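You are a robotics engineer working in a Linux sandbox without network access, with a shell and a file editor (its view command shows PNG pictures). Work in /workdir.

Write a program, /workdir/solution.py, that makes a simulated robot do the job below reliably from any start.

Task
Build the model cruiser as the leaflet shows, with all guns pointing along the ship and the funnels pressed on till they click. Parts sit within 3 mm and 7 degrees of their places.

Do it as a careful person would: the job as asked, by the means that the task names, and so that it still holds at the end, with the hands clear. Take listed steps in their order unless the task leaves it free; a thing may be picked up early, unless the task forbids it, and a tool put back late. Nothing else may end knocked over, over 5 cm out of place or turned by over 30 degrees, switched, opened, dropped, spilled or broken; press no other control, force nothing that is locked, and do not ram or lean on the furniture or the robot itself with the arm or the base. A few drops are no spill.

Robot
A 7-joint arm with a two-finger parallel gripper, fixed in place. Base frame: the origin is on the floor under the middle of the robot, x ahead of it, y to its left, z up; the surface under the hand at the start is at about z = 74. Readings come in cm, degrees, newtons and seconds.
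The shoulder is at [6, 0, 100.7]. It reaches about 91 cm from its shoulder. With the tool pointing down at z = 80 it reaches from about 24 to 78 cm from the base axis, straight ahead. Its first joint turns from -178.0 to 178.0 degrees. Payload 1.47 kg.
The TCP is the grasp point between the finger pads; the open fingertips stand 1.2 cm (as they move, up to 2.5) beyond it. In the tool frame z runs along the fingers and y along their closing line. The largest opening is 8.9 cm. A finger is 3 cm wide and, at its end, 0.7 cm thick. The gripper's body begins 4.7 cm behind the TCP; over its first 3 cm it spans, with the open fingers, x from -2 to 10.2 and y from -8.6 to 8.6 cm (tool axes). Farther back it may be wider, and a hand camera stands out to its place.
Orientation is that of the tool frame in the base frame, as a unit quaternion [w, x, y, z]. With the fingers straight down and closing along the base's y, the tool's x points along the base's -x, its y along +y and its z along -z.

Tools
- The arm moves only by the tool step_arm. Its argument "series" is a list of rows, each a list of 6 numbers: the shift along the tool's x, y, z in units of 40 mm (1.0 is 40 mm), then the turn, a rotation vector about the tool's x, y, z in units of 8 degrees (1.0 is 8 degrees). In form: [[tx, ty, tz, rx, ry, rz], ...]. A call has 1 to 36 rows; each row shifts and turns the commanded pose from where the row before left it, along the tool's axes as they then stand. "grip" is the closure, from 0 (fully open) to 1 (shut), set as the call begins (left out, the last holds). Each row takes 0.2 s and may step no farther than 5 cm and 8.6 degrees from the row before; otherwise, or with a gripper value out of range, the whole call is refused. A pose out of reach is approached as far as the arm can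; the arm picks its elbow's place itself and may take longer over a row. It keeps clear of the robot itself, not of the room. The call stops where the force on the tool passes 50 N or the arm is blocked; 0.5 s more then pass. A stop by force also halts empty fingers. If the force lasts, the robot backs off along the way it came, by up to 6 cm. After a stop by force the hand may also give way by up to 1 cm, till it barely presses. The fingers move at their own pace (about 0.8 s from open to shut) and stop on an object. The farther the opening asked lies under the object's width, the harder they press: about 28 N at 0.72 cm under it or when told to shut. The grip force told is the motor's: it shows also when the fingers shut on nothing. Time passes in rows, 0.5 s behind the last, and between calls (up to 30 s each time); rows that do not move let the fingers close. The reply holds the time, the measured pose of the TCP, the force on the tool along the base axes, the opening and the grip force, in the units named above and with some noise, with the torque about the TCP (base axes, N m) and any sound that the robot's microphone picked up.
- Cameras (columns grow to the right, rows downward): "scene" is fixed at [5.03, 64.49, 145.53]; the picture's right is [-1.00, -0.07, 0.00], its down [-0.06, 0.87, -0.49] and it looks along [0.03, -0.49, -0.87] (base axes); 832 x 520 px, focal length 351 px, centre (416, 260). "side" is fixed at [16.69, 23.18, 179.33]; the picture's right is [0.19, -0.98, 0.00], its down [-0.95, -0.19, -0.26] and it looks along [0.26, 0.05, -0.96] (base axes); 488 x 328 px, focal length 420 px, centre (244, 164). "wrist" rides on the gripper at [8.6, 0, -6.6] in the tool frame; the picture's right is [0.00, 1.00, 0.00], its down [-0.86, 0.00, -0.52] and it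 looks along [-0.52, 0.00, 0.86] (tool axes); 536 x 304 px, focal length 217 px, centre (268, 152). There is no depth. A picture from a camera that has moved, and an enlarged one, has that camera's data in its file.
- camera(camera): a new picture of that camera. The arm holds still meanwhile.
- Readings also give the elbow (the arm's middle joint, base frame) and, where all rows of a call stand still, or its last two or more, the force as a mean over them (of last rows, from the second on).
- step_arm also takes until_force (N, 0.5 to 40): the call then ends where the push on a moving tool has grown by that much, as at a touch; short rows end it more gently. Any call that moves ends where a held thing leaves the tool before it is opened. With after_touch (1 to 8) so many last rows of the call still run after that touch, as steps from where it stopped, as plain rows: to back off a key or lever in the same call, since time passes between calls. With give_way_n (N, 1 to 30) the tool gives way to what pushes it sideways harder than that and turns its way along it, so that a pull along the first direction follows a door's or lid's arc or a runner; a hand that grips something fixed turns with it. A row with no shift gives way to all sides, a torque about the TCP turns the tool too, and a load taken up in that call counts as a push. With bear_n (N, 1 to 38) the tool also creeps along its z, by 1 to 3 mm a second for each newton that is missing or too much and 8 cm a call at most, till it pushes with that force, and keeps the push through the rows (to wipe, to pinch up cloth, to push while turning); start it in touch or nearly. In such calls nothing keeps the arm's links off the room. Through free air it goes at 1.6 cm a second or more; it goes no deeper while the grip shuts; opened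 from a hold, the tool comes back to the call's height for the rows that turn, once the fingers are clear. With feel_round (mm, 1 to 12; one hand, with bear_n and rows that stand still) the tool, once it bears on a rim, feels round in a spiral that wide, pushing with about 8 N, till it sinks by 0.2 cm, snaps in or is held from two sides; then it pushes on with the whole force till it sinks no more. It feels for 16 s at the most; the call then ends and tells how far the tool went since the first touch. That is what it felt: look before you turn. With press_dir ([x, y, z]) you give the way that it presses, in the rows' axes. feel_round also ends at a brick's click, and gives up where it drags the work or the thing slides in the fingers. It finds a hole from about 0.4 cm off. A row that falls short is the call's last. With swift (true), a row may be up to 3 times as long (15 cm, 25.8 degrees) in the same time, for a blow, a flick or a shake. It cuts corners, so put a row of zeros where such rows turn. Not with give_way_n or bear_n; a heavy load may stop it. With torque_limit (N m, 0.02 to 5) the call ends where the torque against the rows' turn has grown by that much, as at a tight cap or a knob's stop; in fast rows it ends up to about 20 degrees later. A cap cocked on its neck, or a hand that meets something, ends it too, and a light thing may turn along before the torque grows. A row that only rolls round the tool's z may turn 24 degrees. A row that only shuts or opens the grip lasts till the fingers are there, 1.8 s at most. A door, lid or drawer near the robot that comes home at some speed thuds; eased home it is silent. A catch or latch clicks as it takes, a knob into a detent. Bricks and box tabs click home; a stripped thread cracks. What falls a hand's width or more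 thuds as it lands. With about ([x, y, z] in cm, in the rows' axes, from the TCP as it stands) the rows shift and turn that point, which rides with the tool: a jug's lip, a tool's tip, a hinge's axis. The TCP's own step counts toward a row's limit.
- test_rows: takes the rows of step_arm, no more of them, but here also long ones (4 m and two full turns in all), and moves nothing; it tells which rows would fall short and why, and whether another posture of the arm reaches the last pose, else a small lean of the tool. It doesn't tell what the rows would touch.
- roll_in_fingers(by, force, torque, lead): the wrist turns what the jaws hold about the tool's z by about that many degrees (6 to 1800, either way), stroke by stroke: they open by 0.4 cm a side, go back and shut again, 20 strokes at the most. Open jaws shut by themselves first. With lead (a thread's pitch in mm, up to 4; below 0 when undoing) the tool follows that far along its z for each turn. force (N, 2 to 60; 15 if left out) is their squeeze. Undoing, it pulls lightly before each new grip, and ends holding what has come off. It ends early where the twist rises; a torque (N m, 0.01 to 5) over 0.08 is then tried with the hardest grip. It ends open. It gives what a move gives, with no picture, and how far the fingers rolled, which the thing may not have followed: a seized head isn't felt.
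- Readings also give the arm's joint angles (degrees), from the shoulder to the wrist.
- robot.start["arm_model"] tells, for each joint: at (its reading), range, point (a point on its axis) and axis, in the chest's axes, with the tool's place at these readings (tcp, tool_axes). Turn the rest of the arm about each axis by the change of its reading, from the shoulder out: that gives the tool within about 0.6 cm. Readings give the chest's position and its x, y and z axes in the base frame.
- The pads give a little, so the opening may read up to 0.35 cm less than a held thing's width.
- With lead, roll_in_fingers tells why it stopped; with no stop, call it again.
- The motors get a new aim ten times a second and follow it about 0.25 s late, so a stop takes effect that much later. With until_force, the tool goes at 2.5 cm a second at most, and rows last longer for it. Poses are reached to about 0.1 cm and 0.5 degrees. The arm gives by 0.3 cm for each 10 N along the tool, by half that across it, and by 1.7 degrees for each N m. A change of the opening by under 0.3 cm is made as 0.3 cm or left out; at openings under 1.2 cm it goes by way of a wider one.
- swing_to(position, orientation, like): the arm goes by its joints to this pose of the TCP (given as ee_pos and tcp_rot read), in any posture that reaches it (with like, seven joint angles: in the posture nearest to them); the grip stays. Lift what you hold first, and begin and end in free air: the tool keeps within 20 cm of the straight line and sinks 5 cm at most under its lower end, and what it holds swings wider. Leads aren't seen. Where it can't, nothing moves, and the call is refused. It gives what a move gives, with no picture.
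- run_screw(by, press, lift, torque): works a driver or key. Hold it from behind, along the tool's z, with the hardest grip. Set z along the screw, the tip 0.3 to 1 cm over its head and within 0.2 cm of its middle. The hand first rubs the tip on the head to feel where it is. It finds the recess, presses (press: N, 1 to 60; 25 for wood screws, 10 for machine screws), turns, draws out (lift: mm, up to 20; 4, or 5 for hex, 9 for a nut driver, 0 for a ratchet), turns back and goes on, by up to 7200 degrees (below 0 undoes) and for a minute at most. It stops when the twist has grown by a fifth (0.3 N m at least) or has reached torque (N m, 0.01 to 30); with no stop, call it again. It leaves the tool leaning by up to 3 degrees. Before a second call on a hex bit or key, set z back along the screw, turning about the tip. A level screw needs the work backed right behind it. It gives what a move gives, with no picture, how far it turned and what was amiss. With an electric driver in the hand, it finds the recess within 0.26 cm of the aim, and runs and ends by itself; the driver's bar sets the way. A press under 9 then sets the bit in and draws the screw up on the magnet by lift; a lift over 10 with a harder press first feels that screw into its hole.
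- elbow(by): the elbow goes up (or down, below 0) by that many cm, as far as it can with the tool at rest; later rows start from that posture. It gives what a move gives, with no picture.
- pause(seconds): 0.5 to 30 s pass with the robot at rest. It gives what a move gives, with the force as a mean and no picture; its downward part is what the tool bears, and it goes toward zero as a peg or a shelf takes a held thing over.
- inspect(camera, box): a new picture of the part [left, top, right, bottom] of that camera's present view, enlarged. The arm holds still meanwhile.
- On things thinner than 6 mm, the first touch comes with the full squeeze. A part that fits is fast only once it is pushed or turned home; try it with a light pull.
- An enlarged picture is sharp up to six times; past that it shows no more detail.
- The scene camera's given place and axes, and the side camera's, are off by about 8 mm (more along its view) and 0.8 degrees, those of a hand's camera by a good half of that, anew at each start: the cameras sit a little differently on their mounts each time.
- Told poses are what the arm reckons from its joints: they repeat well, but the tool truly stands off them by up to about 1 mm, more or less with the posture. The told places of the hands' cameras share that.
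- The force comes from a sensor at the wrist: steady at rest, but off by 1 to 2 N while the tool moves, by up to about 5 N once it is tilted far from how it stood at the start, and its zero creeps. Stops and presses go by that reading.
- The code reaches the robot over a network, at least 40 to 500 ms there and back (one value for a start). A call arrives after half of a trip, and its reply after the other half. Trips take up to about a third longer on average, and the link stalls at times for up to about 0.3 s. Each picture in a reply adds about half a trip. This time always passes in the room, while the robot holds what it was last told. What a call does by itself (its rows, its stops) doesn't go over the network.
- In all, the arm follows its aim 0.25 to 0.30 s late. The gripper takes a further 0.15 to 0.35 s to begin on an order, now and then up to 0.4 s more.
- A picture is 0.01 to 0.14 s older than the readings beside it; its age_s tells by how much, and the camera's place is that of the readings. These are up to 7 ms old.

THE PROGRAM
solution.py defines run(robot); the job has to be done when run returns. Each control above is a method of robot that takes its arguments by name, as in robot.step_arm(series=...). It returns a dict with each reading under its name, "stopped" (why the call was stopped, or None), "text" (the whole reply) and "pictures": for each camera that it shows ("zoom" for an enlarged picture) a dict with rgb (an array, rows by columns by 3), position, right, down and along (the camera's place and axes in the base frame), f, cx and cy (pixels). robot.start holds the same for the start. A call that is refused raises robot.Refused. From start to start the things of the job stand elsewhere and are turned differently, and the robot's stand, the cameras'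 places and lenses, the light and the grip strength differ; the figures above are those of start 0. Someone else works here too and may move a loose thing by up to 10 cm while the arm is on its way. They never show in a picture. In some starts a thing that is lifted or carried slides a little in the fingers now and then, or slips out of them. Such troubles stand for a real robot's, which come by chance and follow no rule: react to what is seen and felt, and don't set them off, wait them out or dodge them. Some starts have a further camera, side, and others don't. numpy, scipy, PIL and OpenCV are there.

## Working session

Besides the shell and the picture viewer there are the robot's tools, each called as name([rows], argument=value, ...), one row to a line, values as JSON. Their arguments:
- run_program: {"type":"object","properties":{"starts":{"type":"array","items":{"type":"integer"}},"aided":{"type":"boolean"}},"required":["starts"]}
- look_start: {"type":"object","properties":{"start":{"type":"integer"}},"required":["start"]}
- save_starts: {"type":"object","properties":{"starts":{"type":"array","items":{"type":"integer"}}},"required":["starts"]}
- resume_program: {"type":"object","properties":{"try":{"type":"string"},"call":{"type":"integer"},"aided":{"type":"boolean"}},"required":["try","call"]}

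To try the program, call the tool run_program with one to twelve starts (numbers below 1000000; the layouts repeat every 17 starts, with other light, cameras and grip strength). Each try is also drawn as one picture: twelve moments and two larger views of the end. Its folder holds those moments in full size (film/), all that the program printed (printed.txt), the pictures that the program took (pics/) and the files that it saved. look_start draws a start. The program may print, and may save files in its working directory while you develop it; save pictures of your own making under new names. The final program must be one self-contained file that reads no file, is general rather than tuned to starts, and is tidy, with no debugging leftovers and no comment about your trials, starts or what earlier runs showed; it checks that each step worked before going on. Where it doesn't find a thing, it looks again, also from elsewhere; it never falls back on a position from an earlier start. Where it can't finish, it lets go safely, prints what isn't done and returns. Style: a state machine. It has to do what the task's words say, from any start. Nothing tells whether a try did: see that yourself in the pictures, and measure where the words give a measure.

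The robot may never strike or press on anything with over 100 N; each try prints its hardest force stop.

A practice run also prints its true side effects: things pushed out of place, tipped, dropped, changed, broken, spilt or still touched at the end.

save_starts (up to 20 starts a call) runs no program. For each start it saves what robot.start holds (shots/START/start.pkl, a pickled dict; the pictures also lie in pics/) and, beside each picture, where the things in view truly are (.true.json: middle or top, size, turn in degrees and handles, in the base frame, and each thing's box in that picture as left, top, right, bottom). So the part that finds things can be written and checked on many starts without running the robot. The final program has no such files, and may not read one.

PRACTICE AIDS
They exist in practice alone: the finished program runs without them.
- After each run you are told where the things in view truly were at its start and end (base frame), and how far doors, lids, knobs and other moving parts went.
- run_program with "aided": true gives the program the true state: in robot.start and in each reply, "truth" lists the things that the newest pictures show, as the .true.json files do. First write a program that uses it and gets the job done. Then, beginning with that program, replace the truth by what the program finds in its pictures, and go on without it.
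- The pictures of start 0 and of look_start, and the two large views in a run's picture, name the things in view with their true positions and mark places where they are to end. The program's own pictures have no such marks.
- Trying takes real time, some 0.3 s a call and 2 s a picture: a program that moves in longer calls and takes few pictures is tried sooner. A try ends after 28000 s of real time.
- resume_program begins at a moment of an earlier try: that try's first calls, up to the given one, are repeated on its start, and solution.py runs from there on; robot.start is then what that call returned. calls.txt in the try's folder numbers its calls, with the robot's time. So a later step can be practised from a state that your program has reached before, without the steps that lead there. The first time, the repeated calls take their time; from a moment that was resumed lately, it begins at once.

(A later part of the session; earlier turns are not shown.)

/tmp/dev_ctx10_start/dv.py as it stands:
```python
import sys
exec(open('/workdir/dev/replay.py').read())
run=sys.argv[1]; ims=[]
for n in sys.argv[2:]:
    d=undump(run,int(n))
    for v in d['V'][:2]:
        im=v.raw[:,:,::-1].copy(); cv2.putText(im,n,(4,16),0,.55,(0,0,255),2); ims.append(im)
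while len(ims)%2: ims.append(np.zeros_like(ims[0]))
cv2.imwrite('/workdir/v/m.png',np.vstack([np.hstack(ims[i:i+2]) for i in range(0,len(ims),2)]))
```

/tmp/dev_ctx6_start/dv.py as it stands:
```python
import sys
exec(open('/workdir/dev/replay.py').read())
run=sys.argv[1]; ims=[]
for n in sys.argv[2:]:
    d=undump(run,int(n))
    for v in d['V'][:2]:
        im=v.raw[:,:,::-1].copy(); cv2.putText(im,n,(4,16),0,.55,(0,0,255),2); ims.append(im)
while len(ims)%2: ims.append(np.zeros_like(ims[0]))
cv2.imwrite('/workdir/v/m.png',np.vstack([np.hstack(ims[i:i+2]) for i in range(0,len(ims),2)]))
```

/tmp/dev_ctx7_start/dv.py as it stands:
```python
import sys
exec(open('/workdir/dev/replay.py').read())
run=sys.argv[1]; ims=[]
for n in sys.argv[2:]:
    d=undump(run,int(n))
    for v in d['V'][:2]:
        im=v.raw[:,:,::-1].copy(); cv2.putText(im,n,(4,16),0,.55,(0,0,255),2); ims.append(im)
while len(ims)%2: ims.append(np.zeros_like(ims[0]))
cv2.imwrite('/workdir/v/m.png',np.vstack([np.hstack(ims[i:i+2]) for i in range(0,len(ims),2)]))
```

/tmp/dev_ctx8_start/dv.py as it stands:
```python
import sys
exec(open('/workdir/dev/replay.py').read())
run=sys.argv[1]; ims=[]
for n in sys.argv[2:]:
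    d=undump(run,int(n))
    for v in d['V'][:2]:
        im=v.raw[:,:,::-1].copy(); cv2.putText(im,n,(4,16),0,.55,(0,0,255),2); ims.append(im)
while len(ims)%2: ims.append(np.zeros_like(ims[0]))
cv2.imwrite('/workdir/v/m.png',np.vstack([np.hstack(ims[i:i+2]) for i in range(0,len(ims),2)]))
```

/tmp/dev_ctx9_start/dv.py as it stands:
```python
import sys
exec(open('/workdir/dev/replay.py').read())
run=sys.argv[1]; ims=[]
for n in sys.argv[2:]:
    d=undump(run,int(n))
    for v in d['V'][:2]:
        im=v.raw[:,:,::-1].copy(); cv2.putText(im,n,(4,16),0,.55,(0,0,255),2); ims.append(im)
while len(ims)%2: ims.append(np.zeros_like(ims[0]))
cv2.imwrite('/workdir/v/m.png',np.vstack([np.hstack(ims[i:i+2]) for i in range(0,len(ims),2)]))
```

```bash
cd /workdir && cat dev/survey.py; cat dev/replay.py; cat /tmp/lab.py; ls runs | tail -8
```

```text
# ---------------------------------------------------------------- finding things

WORK_AREA = np.array([(-42.0, -38.0), (46.0, 20.0)])  # about the hull, in its axes
TOPS = {HULL: 0.0, DECKHOUSE: 2.19, HOLDER: 2.5}  # the heights of the tops that a falling part may land on
CLEARLY = 0.42  # the least score of a fit that counts as the thing being there

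ON_TABLE = play(0.3, 0.06, 0.3, 5.0)
IN_HOLDER = play(0.2, 0.05, 2.0, 0.1)
ANYHOW = play(0.4, 0.3, 8.0, 8.0)
LEVEL = play(1.0, 0.01, 0.01, 2.0)
FINE = (0.5, 0.3, 0.18, 0.1, 0.06)  # the reaches of a fit in a near view


def is_there(fit):
    return max(fit.score, 0.75 * fit.match) > CLEARLY


def evidence(fit):
    """How much speaks for a fit: of two that agree with the pictures, the one that explains more of them."""
    return (fit.score - 0.3) * math.sqrt(fit.length)


def on_table(hull):
    return flat(*hull.place[:2, 3], TABLE, heading(hull.place[:, 0]))


def find_hull(view):
    """(score, pose) of what looks most like the hull, anywhere before the robot."""
    finder = Finder(view, np.eye(4), (-30, -105), (120, 105), 2.0)
    return max(finder.best(HULL.shape, pose((0, 0, TABLE + DECK)), range(0, 360, 3), 1), default=(0.0, None),
               key=lambda found: found[0])


def calibrate(hull, views):
    """The hull's pose and the camera's true seat on the hand, from views of the hull from all round; or None."""
    def misfit(values, scatter):
        place, mount = hull.place @ flat(*values[:4]), nudge(values[4:])
        errors = [(Sighting(view, hull.shape, inv(view.told @ mount) @ place).pixels(index) - pixels).ravel()
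                  / math.sqrt(len(index)) for view, index, pixels in singly]
        return np.concatenate(errors + [scatter * values / (1, 1, 0.1, 1, 0.4, 0.4, 0.5, 0.4, 0.4, 0.4)])

    singly = []
    for view in views:
        finder = Finder(view, on_table(hull), (-32, -10), (32, 10), 4.0)
        hits = finder.best(HULL.shape, pose((0, 0, DECK)), (-1.5, 0, 1.5), 1, 3.0)
        fit = Bench().fit(Thing(HULL, hits[0][1] if hits else hull.place), [view], play(0.5, 0.7, 0.7, 1), FINE)
        if fit.match > 0.6:
            singly.append((view, *view.sighting(hull.shape, fit.place).samples()[:2]))
    solution = optimize.least_squares(misfit, np.zeros(10), args=[0.25])
    solution = optimize.least_squares(misfit, solution.x, args=[math.sqrt(2 * solution.cost / max(len(singly), 1))])
    log('calibrate', len(singly), solution.cost, solution.x)  #DEV
    if len(singly) < len(views) - 2 or solution.cost > 5 * len(singly):
        return None
    return hull.place @ flat(*solution.x[:4]), nudge(solution.x[4:])


def straight_rim(mask, places):
    """The ends of the longest straight piece among the first marked cells of a mask's columns."""
    mask = ndimage.binary_opening(mask, np.ones((2, 4)))
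    columns = np.flatnonzero(mask.sum(0) > 3)
    points = places[mask.argmax(0)[columns], columns]
    best = points[:0]
    for a, b in itertools.combinations(points[::3], 2):
        if np.linalg.norm(b - a) > 6:
            close = points[np.abs((points - a) @ (unit(b - a)[::-1] * (1, -1))) < 0.5]
            best = close if len(close) > len(best) else best
    if len(best) < 20:
        return None
    middle = best.mean(0)
    along = np.linalg.svd(best - middle)[2][0]
    return middle + np.outer((best[[0, -1]] - middle) @ along, along)


def find_surroundings(view, hull):
    """Obstacles for the leaflet behind the hull and the other kit beside it, and the green mat's free places."""
    def colour_on_hull(points):
        return np.median(view.colours(view.pixels(apply(inv(view.camera) @ hull.place, points))), axis=0) + 1

    frame, obstacles = on_table(hull), []
    places = np.stack(np.meshgrid(np.arange(-50, 70, 0.5), np.arange(-42, 40, 0.5), 0.0), -1)[:, :, 0]
    pixels = view.pixels(apply(inv(view.camera) @ frame, places))
    shown = cv2.remap(view.unhidden([hull]), pixels.astype(np.float32), None, cv2.INTER_NEAREST) > 0
    red, green, blue = np.moveaxis(view.colours(pixels) + 1, -1, 0)
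    x, y, places = places[..., 0], places[..., 1], places[..., :2]
    white = colour_on_hull(np.concatenate([np.c_[circle(1.0) + (at, 0), np.full(24, 0.4)] for at in (-17.6, 17.6)]))
    wood = colour_on_hull(np.c_[circle(2.5) * (2, 1), np.zeros(24)])

    paper = (blue / red > (white[2] / white[0] + wood[2] / wood[0]) / 2) & (green > 0.55 * wood[1]) & (red > 0.8 * green)
    ends = straight_rim(shown & paper & (y > 7) & (np.abs(x) < 40), places)
    if ends is not None:
        half = np.linalg.norm(ends[1] - ends[0]) / 2 + 1.5
        layers = [(rectangle(half, 12 - front / 2) + (0, 12 + front / 2), z) for front, z in ((-0.6, 0), (15, 26.5))]
        obstacles.append(obstacle(frame @ flat(*ends.mean(0), 0, heading(ends[1] - ends[0])), Solid(layers, seen=False)))

    before = shown & (np.abs(x) < 22) & (np.abs(y + 15) < 8)
    blueness = blue / green / np.median((blue / green)[before])
    other_mat = shown & (blueness > 1.45) & (red < green) & (x > 20)
    ends = straight_rim(other_mat.T, places.transpose(1, 0, 2))
    if ends is not None:
        edge = frame @ flat(*ends[1], 0, heading(ends[1] - ends[0]) - 90)
        obstacles.append(obstacle(edge, box((4, -38, 0), (12, 0, 2.8)), box((11, -42, 0), (35, 4, 14)),
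                                  box((7, 4, 0), (35, 30, 28))))
    mat = ndimage.binary_closing(shown & (green > 1.1 * red) & (blueness < 1.25), iterations=6)
    return obstacles, apply(frame, np.c_[places.reshape(-1, 2), 0 * x.ravel()][
        (ndimage.binary_erosion(mat, iterations=6) & (x % 2 == 0) & (y % 2 == 0)).ravel()])


@functools.lru_cache(None)
def rests(kind):
    """The poses in which a thing can lie on a level top with its middle over the origin; first as it is supplied."""
    lying = [turn((-math.sin(side * DEG), math.cos(side * DEG), 0), 90) for side in kind.sides]
    standing = [np.eye(3), turn((1, 0, 0), 180)]
    turns = {HOLDER: standing[:1], MAST: lying, FUNNEL: lying + standing}.get(kind, standing + lying)
    return [as_it_lies(Thing(kind, pose(rotation=rotation))) for rotation in turns]


def as_it_lies(thing):
    """A thing's pose, shifted to stand over the origin."""
    return shifted(thing.place, -np.r_[thing.middle[:2], lowest(thing.shape, thing.place)])


def as_supplied(thing):
    """Whether a thing is on the table the way up in which it came: a funnel lying, all else standing."""
    return abs(thing.place[2, 2] - (thing.kind is not FUNNEL)) < 0.02 and lowest(thing.shape, thing.place) < TABLE + 0.7


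def is_perched(thing):
    """Whether a loose part has come to lie on another thing."""
    return lowest(thing.shape, thing.place) > TABLE + 1.3


def turns_for(kind, rest):
    """Yaws that are close enough for no edge of the thing to slip between them."""
    radius = np.linalg.norm(apply(rest, kind.shape.corners)[:, :2], axis=1).max()
    span = 360 / kind.folds if abs(rest[2, 2]) > 0.99 else 360
    return np.linspace(0, span, int(math.ceil(span * radius / 28)), endpoint=False)


def finders_for(bench, views, tumbled):
    """A finder for each view and each level top that it shows: the table, and for tumbled things also the kit's."""
    tops, finders = [(on_table(bench.hull), WORK_AREA, None)], []
    tops += [(t.place @ pose(TOPS[t.kind] * UP), (t.shape.low[:2], t.shape.high[:2]), t)
             for t in bench.things if tumbled and t.kind in TOPS and t.place[2, 2] > 0.99]
    for (frame, area, owner), view in itertools.product(tops, views):
        grid = np.stack(np.meshgrid(*np.linspace(*area, 90).T, 0.0), -1).reshape(-1, 3)
        shown = grid[view.shows(apply(frame, grid)), :2]
        higher = [t for t in bench.without(owner).things if apply(t.place, t.shape.corners)[:, 2].max() > frame[2, 3]
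                  and not (owner and t.kind is HULL and owner.middle[2] > TABLE + DECK)]
        if len(shown) > 30:
            finders.append(Finder(view, frame, shown.min(0) - 3, shown.max(0) + 3, 8.0 if tumbled else 6.0, higher))
    return finders


def likely_places(bench, finders, kind, poses, count):
    """The likeliest poses of a kind of thing, each with the place of the camera that saw it so."""
    hits, chosen, known = [], [], bench.of_kind(kind)
    for finder, rest in itertools.product(finders, poses):
        for score, place in finder.best(kind.shape, rest, turns_for(kind, rest), min(count + 3, 7)):
            thing = Thing(kind, place)
            hits.append((score * (0.3 + bench.likeness(thing, [finder.view])), thing, finder.view.camera[:3, 3]))
    for _, thing, eye in sorted(hits, key=lambda hit: -hit[0]):
        new = (np.abs(thing.middle - t.middle).max() > 0.7 or angle(thing.place[2, :3], t.place[2, :3]) > 20
               for t, _ in chosen)
        if len(chosen) < count and all(new) and not any(np.linalg.norm(t.middle - thing.middle) < 1.0 for t in known):
            chosen.append((thing, eye))
    return chosen


def propped(bench, thing, eye):
    """Poses in which a thing would look much the same from the eye, but lean or lie on what is near it."""
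    ray, poses = (eye - thing.middle) / (eye - thing.middle)[2], []
    level = np.linalg.svd((apply(thing.place, thing.shape.corners) - thing.middle) * (1, 1, 0), full_matrices=False)[2]
    for tilt in [0 * UP] + [axis * degrees for axis in level[:2] for degrees in (-40, -20, 20, 40)]:
        place = moved(thing.place, thing.middle, np.r_[0, 0, 0, tilt])
        sunk = lowest(thing.shape, thing.place) - lowest(thing.shape, place)
        raised = (shifted(place, up * ray) for up in np.arange(sunk, 3.0, 0.3))
        poses += itertools.islice((T for T in raised if bench.bedding(Thing(thing.kind, T)) > -0.15), 1)
    return poses


def best_fit(bench, kind, starts, views, spread, reaches=(0.4, 0.25, 0.15)):
    """The fit with the most evidence from these starts and their half turns; a sunk or floating one scores less."""
    fits = []
    for start, half_turn in itertools.product(starts, (0, 180)):
        thing = Thing(kind, moved(start, Thing(kind, start).middle, (0, 0, 0, 0, 0, half_turn)))
        fit = bench.fit(thing, [view for view in views if view.shows(thing.middle, -40)], spread, reaches, Fit)
        gap = bench.bedding(fit.thing)
        fit.score *= math.exp(-0.5 * ((gap - np.clip(gap, -0.25, 0.7)) / 0.4) ** 2)
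        fits.append(fit)
    return max(fits, key=evidence)


def which_way_up(bench, thing, views):
    """The best fit of a thing in the place where it was found, as it seemed to lie or tipped over."""
    tips = [(0, 0, 0, degrees, 0, 0) for degrees in (0, 90, 180, 270)] + [(0, 0, 0, 0, 90, 0), (0, 0, 0, 0, 270, 0)]
    starts = [thing.place @ moved(np.eye(4), thing.shape.middle, tip) for tip in tips]
    return best_fit(bench, thing.kind, starts, views, ANYHOW, FINE[:4])


def candidates(bench, views, finders, kind, count, tumbled):
    """Fits for the likeliest places of a kind of thing."""
    hits, fits = likely_places(bench, finders, kind, rests(kind)[:None if tumbled else int(kind is not MAST)], count), []
    for thing, _ in hits:
        starts = [thing.place @ flat(0, 0, 0, swing) for swing in ((0, -18, 18) if kind is SMALL_TURRET else (0,))]
        fits.append(best_fit(bench, kind, starts, views, ANYHOW if tumbled else ON_TABLE))
    if tumbled and all(fit.score < 0.72 for fit in fits):
        fits += [best_fit(bench, kind, [thing.place] + propped(bench, thing, eye), views, ANYHOW, (1.0, 0.6, 0.35, 0.2, 0.15))
                 for thing, eye in hits[:6]]
    return fits


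def find_things(bench, views, wanted, tumbled=False):
    """Adds to the bench as many of the wanted kinds as show clearly; tumbled ones may lie anyhow and on anything."""
    def accept(fits):
        for fit in sorted(fits, key=evidence, reverse=True):
            log('  cand', fit.thing.kind.name, fit.score, fit.match, evidence(fit), fit.thing.middle, fit.place[2, :3])  #DEV
            if fit.score > CLEARLY and fit.match > 0.58 * tumbled and fit.thing.kind in wanted \
                    and not bench.overlaps(fit.thing):
                wanted.remove(fit.thing.kind)
                bench.things.append(fit.thing)
                log('   found')  #DEV

    wanted = list(wanted)
    for group in [KINDS[:1], KINDS[1:2]] + [KINDS[2:]] * (1 if tumbled else 2):
        kinds = [kind for kind in group if kind in wanted]
        finders = finders_for(bench, views, tumbled) if kinds else []
        accept([fit for kind in kinds
                for fit in candidates(bench, views, finders, kind, wanted.count(kind) + (9 if tumbled else 3), tumbled)])
        for holder, hole in itertools.product(bench.of_kind(HOLDER), MAST_HOLES) if HOLDER in group and MAST in wanted else ():
            accept([bench.fit(Thing(MAST, holder.place @ hole), views, IN_HOLDER, (0.8, 0.4, 0.2))])
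exec(open('/workdir/dev/offsurvey.py').read())
_load('arm','plan','job')
src=open('/workdir/dev/debug.py').read(); exec(src[src.index('def sound'):])
def keep(*a): pass
def dump(*a): pass
BYNAME={k.name:k for k in KINDS+(HULL,)}
def undump(run,n):
    f=glob.glob(f'/workdir/runs/{run}/d{n:03d}_*.pkl')[0]; d=pickle.load(open(f,'rb')); V=[]
    for tool,fl,centre,opening,png in d['views']:
        V.append(View(dict(rgb=cv2.imdecode(png,1),f=fl,cx=centre[0]+.5,cy=centre[1]+.5,right=(1,0,0),down=(0,1,0),along=(0,0,1),position=(0,0,0)),tool,opening,d['mount']))
    T=things_of(d)
    d['bench']=Bench(T,d['white']); d['V']=V; d['seat']=next((s for s in SEATS if s.name==d['seat']),None); d['name']=f.split('_')[-1][:-4]
    return d
def dumps(run):
    for f in sorted(glob.glob(f'/workdir/runs/{run}/d*.pkl')):
        yield int(f.split('/')[-1][1:4]), f.split('_')[-1][:-4]
import pickle,glob,numpy as np,collections
exec(open('/workdir/dev/replay.py').read())
import sys
cases=[]
for run in sys.argv[1:]:
    seen=[]
    for f in sorted(glob.glob(f'/workdir/runs/{run}/d*_search.pkl')):
        d=pickle.load(open(f,'rb')); n=int(f.split('/')[-1][1:4])
        T=things_of(d); H=[t for t in T if t.kind is HULL][0].place
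        tr={}
        for k,L in enumerate(d['truth']):
            for t in L or ():
                if t['name'] in BYNAME: tr.setdefault((t['name'],tuple(t['centre'])),[t,0])[1]+=1
        for (name,c),(t,cnt) in tr.items():
            if not any(x.kind.name==name and np.linalg.norm(x.middle-c)<1.2 for x in T):
                key=(name,tuple(np.round(c)))
                s=[x for x in seen if x[0]==name and np.linalg.norm(np.array(x[1])-c)<.5]
                if not s: seen.append([name,c,t,[],apply(inv(H),c)]); s=[seen[-1]]
                s[0][3].append(f'{n}({cnt}/{len(d["views"])})')
    for name,c,t,ds,loc in seen: print(run[-2:],name,c,'tilt',t.get('tilt',0),'hull',loc.round(1),' '.join(ds[:5]))
036_start92
036_start93
036_start95
036_start96
037_start100
037_start101
037_start102
037_start104
```

```bash
cd /workdir && grep -n -A75 'TROUBLE aft twin turret' runs/037_start100/log.txt | cut -c1-220
```

```text
1546: 459.9 TROUBLE aft twin turret 5 10 [53.29 23.65 84.45]
1547- 459.9    . [59.67 25.74 88.15] w 3.8 0.0 F [ 0.3  0.7 -0.2] j [ 36.  28. -18.  96.  28.  58.  82.]  heard: thud
1548- 459.9    . [59.68 25.73 88.16] w 2.39 0.0 F [ 0.   0.5 -0.4] j [ 36.  28. -18.  96.  28.  58.  82.]  
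1549- 459.9 DROPPED twin turret CARRY [60.49 25.46 85.99] 
1550- 459.9 STATE SEARCH aft twin turret 821
1551- 459.9    . [ 58.28  27.03 102.12] w 2.39 0.2 F [-0.7  0.7 -0.5] j [ 24.  22.   4.  79.   0.  78. -90.]  
1552- 460.0    . [ 58.06  27.09 102.05] w 2.39 0.1 F [-0.5  0.7 -0.6] j [  22.   23.    8.   78.   -3.   79. -116.]  
1553- 460.0    . [ 58.06  27.1  102.08] w 2.39 0.0 F [-0.7  0.5 -0.4] j [  22.   23.    8.   78.   -3.   79. -116.]  
1554- 460.0    . [ 61.68  22.85 102.09] w 2.39 0.0 F [-0.6  0.5 -0.6] j [ 39.  27. -23.  74.  10.  81.  81.]  
1555- 460.0    . [ 61.68  22.85 102.09] w 2.39 0.0 F [-0.5  0.5 -0.8] j [ 39.  27. -23.  74.  10.  81.  81.]  
1556- 460.1    . [ 59.94  24.94 102.33] w 2.39 0.1 F [-0.3  0.6 -0.3] j [ 30.  15.  -7.  91.   5.  64. -19.]  
1557- 460.1    . [ 59.95  24.94 102.31] w 2.39 0.0 F [-0.3  0.6 -0.3] j [ 30.  15.  -7.  91.   5.  64. -18.]  
1558- 460.1    dump 56
1559- 460.5 IN SEAT? aft small turret, starboard 0.108 0.23 [ 0.01 -0.1  -0.02  0.42  0.07  3.76 -0.  ]
1560- 460.6 IN SEAT? aft twin turret 0.145 0.239 [ 0.02 -0.09 -0.07 -0.13 -0.46  1.31  0.01]
1561- 486.5   cand twin turret 0.416 0.454 1.109 [49.28 25.63 75.22] [ 0.01 -0.13 -0.99]
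1562- 486.5   cand twin turret 0.508 0.62 0.812 [68.46 44.69 77.  ] [-0.61  0.79 -0.12]
1563- 486.5    found
1564- 486.5   cand small turret 0.39 0.425 0.5 [64.83 13.19 77.28] [ 0.07 -0.92 -0.4 ]
1565- 486.5   cand small turret 0.347 0.498 0.263 [64.83 13.18 77.17] [ 0.29 -0.96  0.06]
1566- 486.5   cand small turret 0.0 0.0 -0.0 [70.24 44.45 74.95] [0. 1. 0.]
1567- 486.5   cand small turret 0.0 0.0 -0.0 [70.34 44.54 74.81] [ 0.  0. -1.]
1568- 486.5   cand small turret 0.0 0.0 -0.0 [68.86 46.23 74.81] [ 0.  0. -1.]
1569- 486.5   cand small turret 0.0 0.0 -0.0 [70.43 44.62 74.81] [0. 0. 1.]
1570- 486.5   cand small turret 0.0 0.0 -0.0 [70.24 44.45 74.95] [-0. -1.  0.]
1571- 486.5   cand small turret 0.0 0.0 -0.0 [68.28 46.89 74.95] [0. 1. 0.]
1572- 486.5   cand small turret 0.0 0.0 -0.0 [69.27 45.76 74.81] [0. 0. 1.]
1573- 486.5   cand small turret 0.0 0.0 -0.0 [70.24 44.45 74.95] [0. 1. 0.]
1574- 486.5   cand small turret 0.0 0.0 -0.0 [70.34 44.54 74.81] [ 0.  0. -1.]
1575- 486.5   cand small turret 0.0 0.0 -0.0 [68.86 46.23 74.81] [ 0.  0. -1.]
1576- 486.5   cand small turret 0.0 0.0 -0.0 [70.43 44.62 74.81] [0. 0. 1.]
1577- 486.5   cand twin turret 0.0 0.0 -0.0 [68.96 45.16 75.5 ] [0. 1. 0.]
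1578- 486.5   cand twin turret 0.262 0.397 -0.151 [73.9  42.15 76.94] [-0.61 -0.77 -0.18]
1579- 486.5   cand twin turret 0.234 0.34 -0.174 [73.18 42.08 75.84] [-0.22 -0.92  0.31]
1580- 486.5   cand small turret 0.221 0.373 -0.548 [65.53 29.02 82.3 ] [-0.01 -0.97 -0.22]
1581- 486.5   cand small turret 0.211 0.382 -0.615 [65.98 28.67 81.66] [0.11 0.99 0.05]
1582- 486.5   cand small turret 0.191 0.326 -0.737 [66.12 28.75 82.16] [-0.33 -0.94  0.04]
1583- 486.5   cand twin turret 0.197 0.349 -0.84 [65.19 29.58 81.95] [ 0.53 -0.85 -0.02]
1584- 486.5   cand twin turret 0.202 0.393 -0.857 [64.24 30.91 81.72] [ 0.36 -0.93  0.01]
1585- 486.5   cand twin turret 0.202 0.38 -0.882 [65.07 29.67 82.25] [ 0.28  0.96 -0.01]
1586- 486.5   cand twin turret 0.042 0.086 -1.108 [73.75 41.46 75.49] [-0.04 -1.   -0.01]
1587- 486.5   cand twin turret 0.029 0.06 -1.129 [74.87 42.46 75.5 ] [-0.04 -1.    0.03]
1588- 486.5   cand twin turret 0.179 0.299 -1.136 [65.32 29.97 82.66] [-0.1  -0.99  0.1 ]
1589- 486.5   cand twin turret 0.167 0.312 -1.21 [63.39 33.12 82.15] [ 0.18 -0.98  0.04]
1590- 486.5   cand twin turret 0.16 0.314 -1.285 [64.54 30.88 82.41] [-0.19 -0.96  0.2 ]
1591- 486.5   cand twin turret 0.16 0.286 -1.293 [65.44 30.04 82.  ] [-0.08  1.   -0.02]
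1592- 486.5   cand twin turret 0.126 0.35 -1.397 [62.04 12.41 78.09] [-0.17 -0.96 -0.21]
1593- 486.5   cand twin turret 0.125 0.221 -1.741 [65.85 30.33 81.83] [-0.07 -0.   -1.  ]
1594- 486.5 SEARCHED ['small turret']
1595- 486.5 STATE STUDY aft twin turret 831
1596- 486.6 NO ROUTE True
1597- 486.8 NO ROUTE True
1598- 487.0 NO ROUTE True
1599- 487.0 STATE SEARCH aft twin turret 831
1600- 487.0    . [ 34.63  52.63 105.73] w 2.39 0.0 F [ 0.1  1.  -0.1] j [55.  9.  9. 98. -9. 55. 22.]  
1601- 487.0    . [ 34.63  52.63 105.73] w 2.39 0.1 F [ 0.   0.9 -0.3] j [55.  9.  9. 98. -9. 55. 22.]  
1602- 487.0    . [ 19.27  39.88 105.69] w 2.39 0.0 F [-0.2  1.2 -0.2] j [ 65. -25.  10. 132.  -9.  57.  40.]  
1603- 487.0    . [ 19.3   39.91 105.72] w 2.39 0.2 F [0.  1.1 0. ] j [ 65. -25.  10. 131.  -9.  57.  40.]  
1604- 487.1    . [ 33.75  23.19 105.75] w 2.39 0.1 F [-0.4  1.1 -0.2] j [ 57. -40. -13. 142. -12.  59.  10.]  
1605- 487.1    . [ 33.74  23.19 105.74] w 2.39 0.0 F [-0.4  1.2 -0.3] j [ 57. -40. -13. 142. -12.  58.  10.]  
1606- 487.1    . [ 48.3    6.66 105.9 ] w 2.39 0.0 F [-0.1  1.1  0.1] j [ 56. -33. -43. 129. -15.  58. -21.]  
1607- 487.1    . [ 48.3    6.65 105.89] w 2.39 0.1 F [-0.1  1.2  0.1] j [ 56. -33. -43. 130. -15.  58. -21.]  
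1608- 487.2    . [ 48.35   6.69 106.05] w 2.39 0.1 F [-0.6  0.7 -0.7] j [ 60. -15. -45. 112. -10.  78. -24.]  
1609- 487.2    . [ 48.32   6.76 106.01] w 2.39 0.0 F [-0.4  0.5 -0.6] j [ 10. -10.  -1. 113.   0.  77. -33.]  
1610- 487.2    . [ 63.13  20.01 105.74] w 2.39 0.1 F [-0.3  1.1  0. ] j [ 14.  10.   4.  96.   6.  56. -20.]  
1611- 487.2    . [ 63.12  20.   105.73] w 2.39 0.1 F [-0.3  1.1 -0.2] j [ 14.  10.   4.  96.   6.  56. -20.]  
1612- 487.2    . [ 48.92  36.35 105.84] w 2.39 0.1 F [-0.1  1.  -0.1] j [ 27.   1.  14. 108.   0.  51.   0.]  
1613- 487.2    . [ 48.92  36.34 105.85] w 2.39 0.0 F [-0.2  1.2  0.2] j [ 26.   1.  14. 108.   0.  51.   0.]  
1614- 487.2    dump 57
1615- 487.8 IN SEAT? aft small turret, starboard 0.117 0.243 [ 0.02  0.15  0.04 -0.01 -0.24 -6.33  0.  ]
1616- 502.2   cand small turret 0.43 0.516 0.654 [36.   51.84 81.96] [ 0.    0.99 -0.11]
1617- 502.2   cand small turret 0.409 0.512 0.548 [35.95 51.83 81.72] [ 0.29  0.95 -0.12]
1618- 502.2   cand small turret 0.381 0.416 0.394 [36.11 51.95 82.12] [-0.35 -0.94 -0.01]
1619- 502.2   cand small turret 0.409 0.431 0.375 [35.45 54.22 82.45] [0.62 0.78 0.09]
1620- 502.2   cand small turret 0.385 0.439 0.349 [35.35 54.14 81.36] [ 0.27  0.96 -0.02]
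1621- 502.2   cand small turret 0.37 0.452 0.345 [36.06 51.86 81.81] [-0.01 -1.    0.1 ]
```

```bash
cd /workdir && python3 /tmp/lab.py 037_start100 037_start104 2>&1 | tail -20; python3 dev/dv.py 037_start100 56; grep -n 'cand twin turret .*\[\(49\|50\|48\)\.[0-9]* *2[456]' runs/037_start100/log.txt | cut -c1-150
```

```text
00 small turret (34.4, 53.4, 76.3) tilt 0 hull [-20.4  -3.7  -4.7] 1(3/3) 2(6/6) 3(6/6) 4(6/6) 8(1/1)
00 small turret (30.3, 25.7, 74.7) tilt 0 hull [ -2.2 -25.   -6.3] 8(1/1)
00 small turret (36.9, 23.8, 74.8) tilt 90 hull [  3.6 -21.2  -6.2] 16(3/3)
00 small turret (21.2, 49.6, 74.9) tilt 90 hull [-26.2 -16.2  -6.1] 22(3/3)
00 twin turret (49.2, 25.5, 75.7) tilt 129 hull [ 10.4 -10.8  -5.3] 56(3/3) 57(6/6) 58(6/6) 59(6/6) 63(3/3)
00 twin turret (49.7, 25.5, 74.8) tilt 180 hull [ 10.7 -10.5  -6.2] 95(3/3)
00 mast (36.9, 28.3, 74.4) tilt 90 hull [  0.2 -18.3  -6.6] 95(3/3)
00 lookout tub (28.7, 32.2, 74.6) tilt 0 hull [ -8.1 -21.9  -6.4] 111(3/3)
04 small turret (27.5, 57.3, 74.7) tilt 0 hull [-26.7 -12.2  -6.3] 4(1/1)
04 twin turret (28.4, 41.8, 74.8) tilt 180 hull [-15.2 -22.7  -6.2] 21(3/3) 28(3/3) 29(3/3) 30(6/6)
04 twin turret (42.5, 35.3, 74.8) tilt 180 hull [ -0.6 -17.5  -6.2] 35(3/3)
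04 deckhouse (55.3, 47.5, 82.8) tilt 2 hull [0.1 0.1 1.8] 40(3/3)
04 bridge (29.2, 42.7, 75.0) tilt 0 hull [-15.3 -21.5  -6. ] 54(3/3)
04 mast (75.5, 40.3, 74.4) tilt 90 hull [19.6  9.  -6.6] 87(3/3) 95(3/3) 97(3/3) 99(3/3)
80:   9.9   cand twin turret 0.393 0.436 1.149 [50.33 26.12 74.89] [-0.  0.  1.]
1561: 486.5   cand twin turret 0.416 0.454 1.109 [49.28 25.63 75.22] [ 0.01 -0.13 -0.99]
1876: 666.5   cand twin turret 0.369 0.419 0.633 [49.04 25.6  74.92] [ 0.09 -0.18 -0.98]
2019: 752.7   cand twin turret 0.361 0.412 0.553 [49.06 25.66 74.89] [ 0.15 -0.21 -0.97]
2490: 829.6   cand twin turret 0.744 0.801 4.121 [49.63 25.51 74.83] [ 0.01 -0.05 -1.  ]
2495: 829.6   cand twin turret 0.608 0.678 2.952 [49.62 25.53 74.81] [0.07 0.06 1.  ]
```

View /workdir/v/m.png

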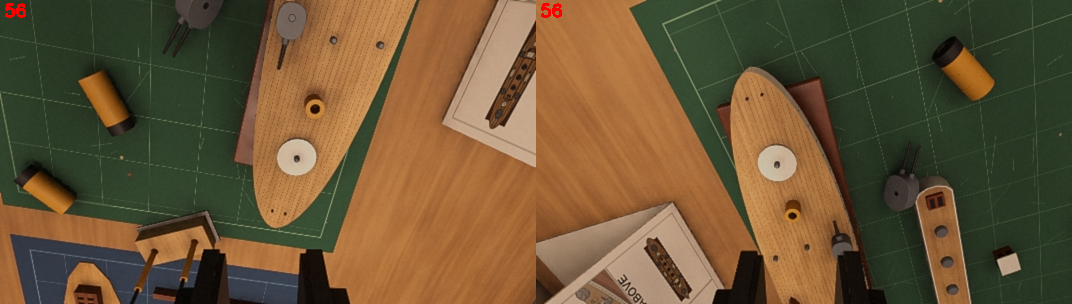

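```bash
cd /workdir && grep -n -A60 'TROUBLE starboard lifeboat' runs/037_start101/log.txt | grep -v cand | cut -c1-200 | head -50; grep -n 'GRIP\|MISSED\|PLAN lifeboat\|SEEN' runs/037_start101/log.txt | sed -n 18,70p | cut -c1-260
```

```text
591:  60.6 TROUBLE starboard lifeboat 14 23 [43.41 47.7  85.76]
592-  60.6    . [47.22 51.98 89.05] w 2.12 0.1 F [ 1.1 -0.2 -0.6] j [48. 44.  2. 66.  5. 71. 80.]  
593-  60.6    . [47.22 51.97 89.04] w 0.83 0.1 F [ 1.1 -0.3 -0.5] j [48. 44.  2. 66.  5. 71. 80.]  
594-  60.6 DROPPED lifeboat CARRY [47.31 51.93 86.85] 
595-  60.6 STATE SEARCH starboard lifeboat 294
596-  60.6    . [ 44.72  53.   102.15] w 0.83 0.1 F [ 1.  -0.1 -0.1] j [ 42.  46.  27.  45. -19.  93. -96.]  
597-  60.6    . [ 44.72  53.   102.16] w 0.83 0.1 F [ 1.1 -0.2  0.2] j [ 42.  46.  27.  45. -19.  93. -96.]  
598-  60.6    . [ 48.36  49.25 102.05] w 0.83 0.0 F [ 1.   0.2 -0.2] j [ 53.  40.  -7.  51.   5.  89. 116.]  
599-  60.7    . [ 48.36  49.25 102.06] w 0.83 0.0 F [ 1.1  0.  -0.1] j [ 53.  40.  -7.  51.   5.  89. 116.]  
600-  60.7    . [ 46.85  51.33 102.35] w 0.83 0.0 F [ 1.2 -0.3 -0.3] j [43. 30. 12. 71. -7. 71.  4.]  
601-  60.7    . [ 46.86  51.33 102.33] w 0.83 0.1 F [ 1.3 -0.3 -0.3] j [43. 30. 12. 71. -7. 71.  4.]  
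602-  60.7    dump 24
603-  61.0 IN SEAT? starboard lifeboat 0.271 0.403 [ 0.09  0.06 -0.06 -0.33  0.53  1.08 -0.01]
605-  69.7    found
621-  69.7 SEARCHED []
622-  69.7 STATE STUDY starboard lifeboat 303
623-  69.7    . [50.21 39.54 88.18] w 0.83 0.2 F [ 1.3  0.  -0.2] j [36. 28.  7. 94. -4. 58. 17.]  
624-  69.7    . [50.21 39.56 88.22] w 0.83 0.0 F [ 1.2 -0.1 -0.1] j [36. 28.  7. 94. -4. 58. 17.]  
625-  69.8    . [50.6  39.49 88.23] w 0.83 0.1 F [ 1.8  0.1 -0.3] j [ 19.  31.  28.  92. -16.  60. -95.]  
626-  69.8    . [50.56 39.52 88.22] w 0.83 0.1 F [ 1.2  0.1 -0.2] j [ 19.  31.  28.  92. -16.  60. -95.]  
627-  69.8    . [50.22 39.86 88.28] w 0.83 0.1 F [ 0.9  0.4 -0.5] j [ 48.  29.  -7.  92.   4.  59. 103.]  
628-  69.8    . [50.21 39.87 88.31] w 0.83 0.1 F [ 1.1  0.6 -0.4] j [ 48.  29.  -7.  92.   4.  59. 103.]  
629-  69.8    dump 25
630-  70.5 STUDIED lifeboat 0.684 0.786 [50.66 39.53 74.87] [ 0.03 -1.    0.01]
631-  70.5 STATE CHOOSE starboard lifeboat 312
632-  70.5 STATE INSPECT starboard lifeboat 312
633-  70.5    . [39.25 57.29 99.59] w 0.83 0.0 F [ 0.5  0.1 -0.1] j [ 58.  31.  -3.  73.  14.  68. 123.]  
634-  70.5    . [39.25 57.29 99.61] w 0.83 0.0 F [ 0.7 -0.1 -0.2] j [ 58.  31.  -3.  73.  14.  68. 123.]  
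635-  70.5    dump 26
636-  70.6 SHIP 0.861 [-0.01 -0.07 -0.   -0.02  0.1  -0.01 -0.  ]
637-  70.7 BASE 0.901 [-0.02  0.01 -0.01 -0.02  0.02 -0.01 -0.  ]
638-  70.8 CHECK fore small turret, port True 0.847 [ 0.03  0.01 -0.01 -0.05 -0.23 -0.5  -0.  ] [0.02 0.56]
639-  70.8    kept 28
640-  70.9 SHIP 0.861 [-0.01 -0.07 -0.01 -0.02  0.1  -0.01 -0.  ]
641-  70.9 BASE 0.901 [-0.02  0.   -0.01 -0.01  0.   -0.02 -0.  ]
642-  71.0 CHECK fore small turret, starboard True 0.863 [ 0.05  0.    0.01  0.08 -0.03 -0.77 -0.  ] [0.04 0.77]
643-  71.0    kept 29
644-  71.0    . [ 48.01  51.45 100.63] w 0.83 0.0 F [ 1.2  0.3 -0.4] j [ 54.  46.  -7.  45.   5.  90. 117.]  
645-  71.0    . [ 47.97  51.47 100.59] w 0.83 0.0 F [ 1.2  0.3 -0.4] j [ 54.  46.  -7.  45.   5.  90. 117.]  
646-  71.0    dump 27
647-  71.2 SHIP 0.886 [-0.03 -0.06  0.02 -0.03  0.06  0.    0.  ]
648-  71.3 BASE 0.948 [-0.01 -0.01  0.    0.01 -0.02 -0.01 -0.  ]
649-  71.3 CHECK port lifeboat True 0.929 [ 0.01  0.01  0.01  0.18 -0.18  0.4   0.  ] [0.02 0.48]
650-  71.3    kept 30
651-  71.3    . [ 58.05  41.8  100.56] w 0.83 0.1 F [ 1.   0.2 -0.2] j [ 42.  48.  -7.  41.   5.  91. 102.]  
475:  55.6 SEEN 0.701 0.74 [ 0.01 -0.29  0.02  0.03  0.11  0.07 -0.  ]
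481:  55.6 GRIP 1.87 1.9 21.5 [-0.05 -0.    0.05]
519:  58.6 PLAN lifeboat cost 0.4 w 1.6/3.3 lean 0 0 str 45.0 56.5 tw 106 96 tilt 0.0 pad [0.  0.  2.8] at [19.83 50.78 74.75] True
527:  58.7 SEEN 0.876 0.891 [ 0.02  0.06 -0.    0.03  0.08  0.28  0.01]
533:  58.7 GRIP 1.55 1.6 18.9 [-0.    0.05 -0.  ]
574:  60.4 PLAN lifeboat cost 2.4 w 1.6/2.5 lean 8 7 str 36.7 63.0 tw -0 91 tilt 0.0 pad [0.5 0.  2.9] at [30.58 32.9  74.7 ] True
580:  60.4 SEEN 0.79 0.884 [-0.05 -0.03  0.01  0.01 -0.01 -0.08  0.01]
586:  60.4 GRIP 1.55 1.6 19.0 [-0.05 -0.02 -0.03]
669:  73.6 SEEN 0.744 0.795 [-0.    0.    0.01  0.32 -0.16 -0.22  0.01]
675:  73.6 GRIP 5.87 5.88 21.8 [-0.01 -0.03  0.09]
694:  75.9 PLAN lifeboat cost 27.8 w 5.3/7.0 lean 2 0 str 51.7 49.5 tw -24 85 tilt 90.0 pad [ 1.8 -0.   2.1] at [50.66 39.53 74.87] False
700:  76.0 SEEN 0.688 0.812 [ 0.02  0.08  0.15  1.17  2.97 -1.06  0.01]
707:  76.0 GRIP 4.57 5.3 0.0 [-0.04 -0.03  0.15]
709:  76.0 MISSED [-0.04 -0.03  0.15]
722:  78.3 PLAN lifeboat cost 28.6 w 5.3/6.2 lean 5 0 str 52.4 49.5 tw 154 -95 tilt 90.0 pad [-1.8 -0.   2.1] at [50.68 39.61 75.03] False
728:  78.4 SEEN 0.643 0.891 [-0.1   0.08 -0.19 -1.22 -2.78  0.16 -0.  ]
735:  78.4 GRIP 4.64 5.3 0.1 [-0.05  0.03 -0.01]
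737:  78.4 MISSED [-0.05  0.03 -0.01]
751:  81.0 PLAN lifeboat cost 29.3 w 5.3/7.0 lean 2 0 str 51.8 49.5 tw -23 85 tilt 90.0 pad [ 1.8 -0.   2.1] at [50.57 39.69 74.83] False
757:  81.1 SEEN 0.632 0.829 [0.06 0.11 0.13 1.15 2.39 1.12 0.01]
764:  81.1 GRIP 4.57 5.3 0.9 [-0.04 -0.07  0.22]
766:  81.1 MISSED [-0.04 -0.07  0.22]
779:  84.0 PLAN lifeboat cost 30.6 w 5.3/7.0 lean 5 0 str 52.4 49.5 tw 153 -95 tilt 90.0 pad [-1.8 -0.   2.1] at [50.64 39.8  74.96] False
785:  84.1 SEEN 0.625 0.891 [-0.14  0.11 -0.12 -1.22 -2.22  0.23 -0.  ]
791:  84.1 GRIP 4.57 5.3 2.2 [0.12 0.04 0.34]
793:  84.1 MISSED [0.12 0.04 0.34]
807:  86.9 PLAN lifeboat cost 31.0 w 5.3/7.0 lean 2 0 str 52.0 49.5 tw -24 85 tilt 90.0 pad [ 1.8 -0.   2.1] at [50.5  39.91 74.85] False
813:  87.0 SEEN 0.705 0.861 [ 0.04  0.18  0.12  1.06  1.87 -0.23  0.01]
819:  87.1 MISSED [-0.04 -0.09  0.69]
832:  90.5 PLAN lifeboat cost 32.9 w 5.3/6.2 lean 4 0 str 52.5 49.5 tw 154 -95 tilt 90.0 pad [-1.8 -0.   2.1] at [50.54 40.1  74.97] False
838:  90.6 SEEN 0.635 0.903 [ 0.02 -0.11 -0.12 -0.93 -1.54  0.63 -0.  ]
844:  90.6 GRIP 4.57 5.3 1.2 [-0.06 -0.01  0.04]
846:  90.6 MISSED [-0.06 -0.01  0.04]
860:  94.2 PLAN lifeboat cost 33.7 w 5.3/6.2 lean 3 0 str 52.1 49.5 tw -25 85 tilt 90.0 pad [ 1.8 -0.   2.1] at [50.56 39.98 74.84] False
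866:  94.3 SEEN 0.815 0.861 [ 0.1   0.05  0.09  2.15  4.66 -1.06  0.  ]
873:  94.4 GRIP 4.54 5.3 0.0 [ 0.02 -0.03 -0.02]
875:  94.4 MISSED [ 0.02 -0.03 -0.02]
921: 113.6 PLAN lifeboat cost 27.9 w 5.3/7.0 lean 3 0 str 51.3 49.5 tw -17 85 tilt 90.0 pad [1.8 0.  2.1] at [50.43 40.25 74.85] False
927: 113.8 SEEN 0.78 0.854 [ 0.    0.03  0.15 -2.34 -3.95  0.96  0.  ]
934: 113.8 GRIP 4.57 5.3 0.7 [-0.02  0.02  0.17]
936: 113.8 MISSED [-0.02  0.02  0.17]
957: 114.9 SEEN 0.721 0.765 [ 0.05 -0.03  0.1   0.15 -0.21  0.3   0.  ]
963: 114.9 GRIP 2.99 3.0 22.6 [ 0.03 -0.04 -0.07]
1007: 120.3 SEEN 0.842 0.879 [ 0.01 -0.06  0.01  0.03 -0.02 -0.05 -0.  ]
1013: 120.3 GRIP 3.31 3.306 22.5 [ 0.01  0.01 -0.08]
1044: 121.8 SEEN 0.788 0.836 [-0.1  -0.05  0.02  0.23  0.13  0.15  0.01]
1050: 121.8 GRIP 2.99 3.0 22.3 [ 0.03 -0.    0.05]
1137: 138.9 SEEN 0.854 0.868 [ 0.03  0.02 -0.03  0.22  0.59  0.06 -0.  ]
1143: 139.0 GRIP 2.99 3.0 22.1 [-0.02 -0.06 -0.03]
1170: 143.8 SEEN 0.812 0.848 [ 0.03 -0.01 -0.06 -0.09  0.26  0.22  0.  ]
1176: 143.8 GRIP 7.09 7.09 22.0 [-0.05 -0.05  0.1 ]
1202: 145.3 SEEN 0.721 0.805 [ 0.03  0.12  0.07 -0.42  0.25  1.88 -0.01]
1208: 145.3 GRIP 7.09 7.09 21.6 [-0.05  0.01  0.01]
```

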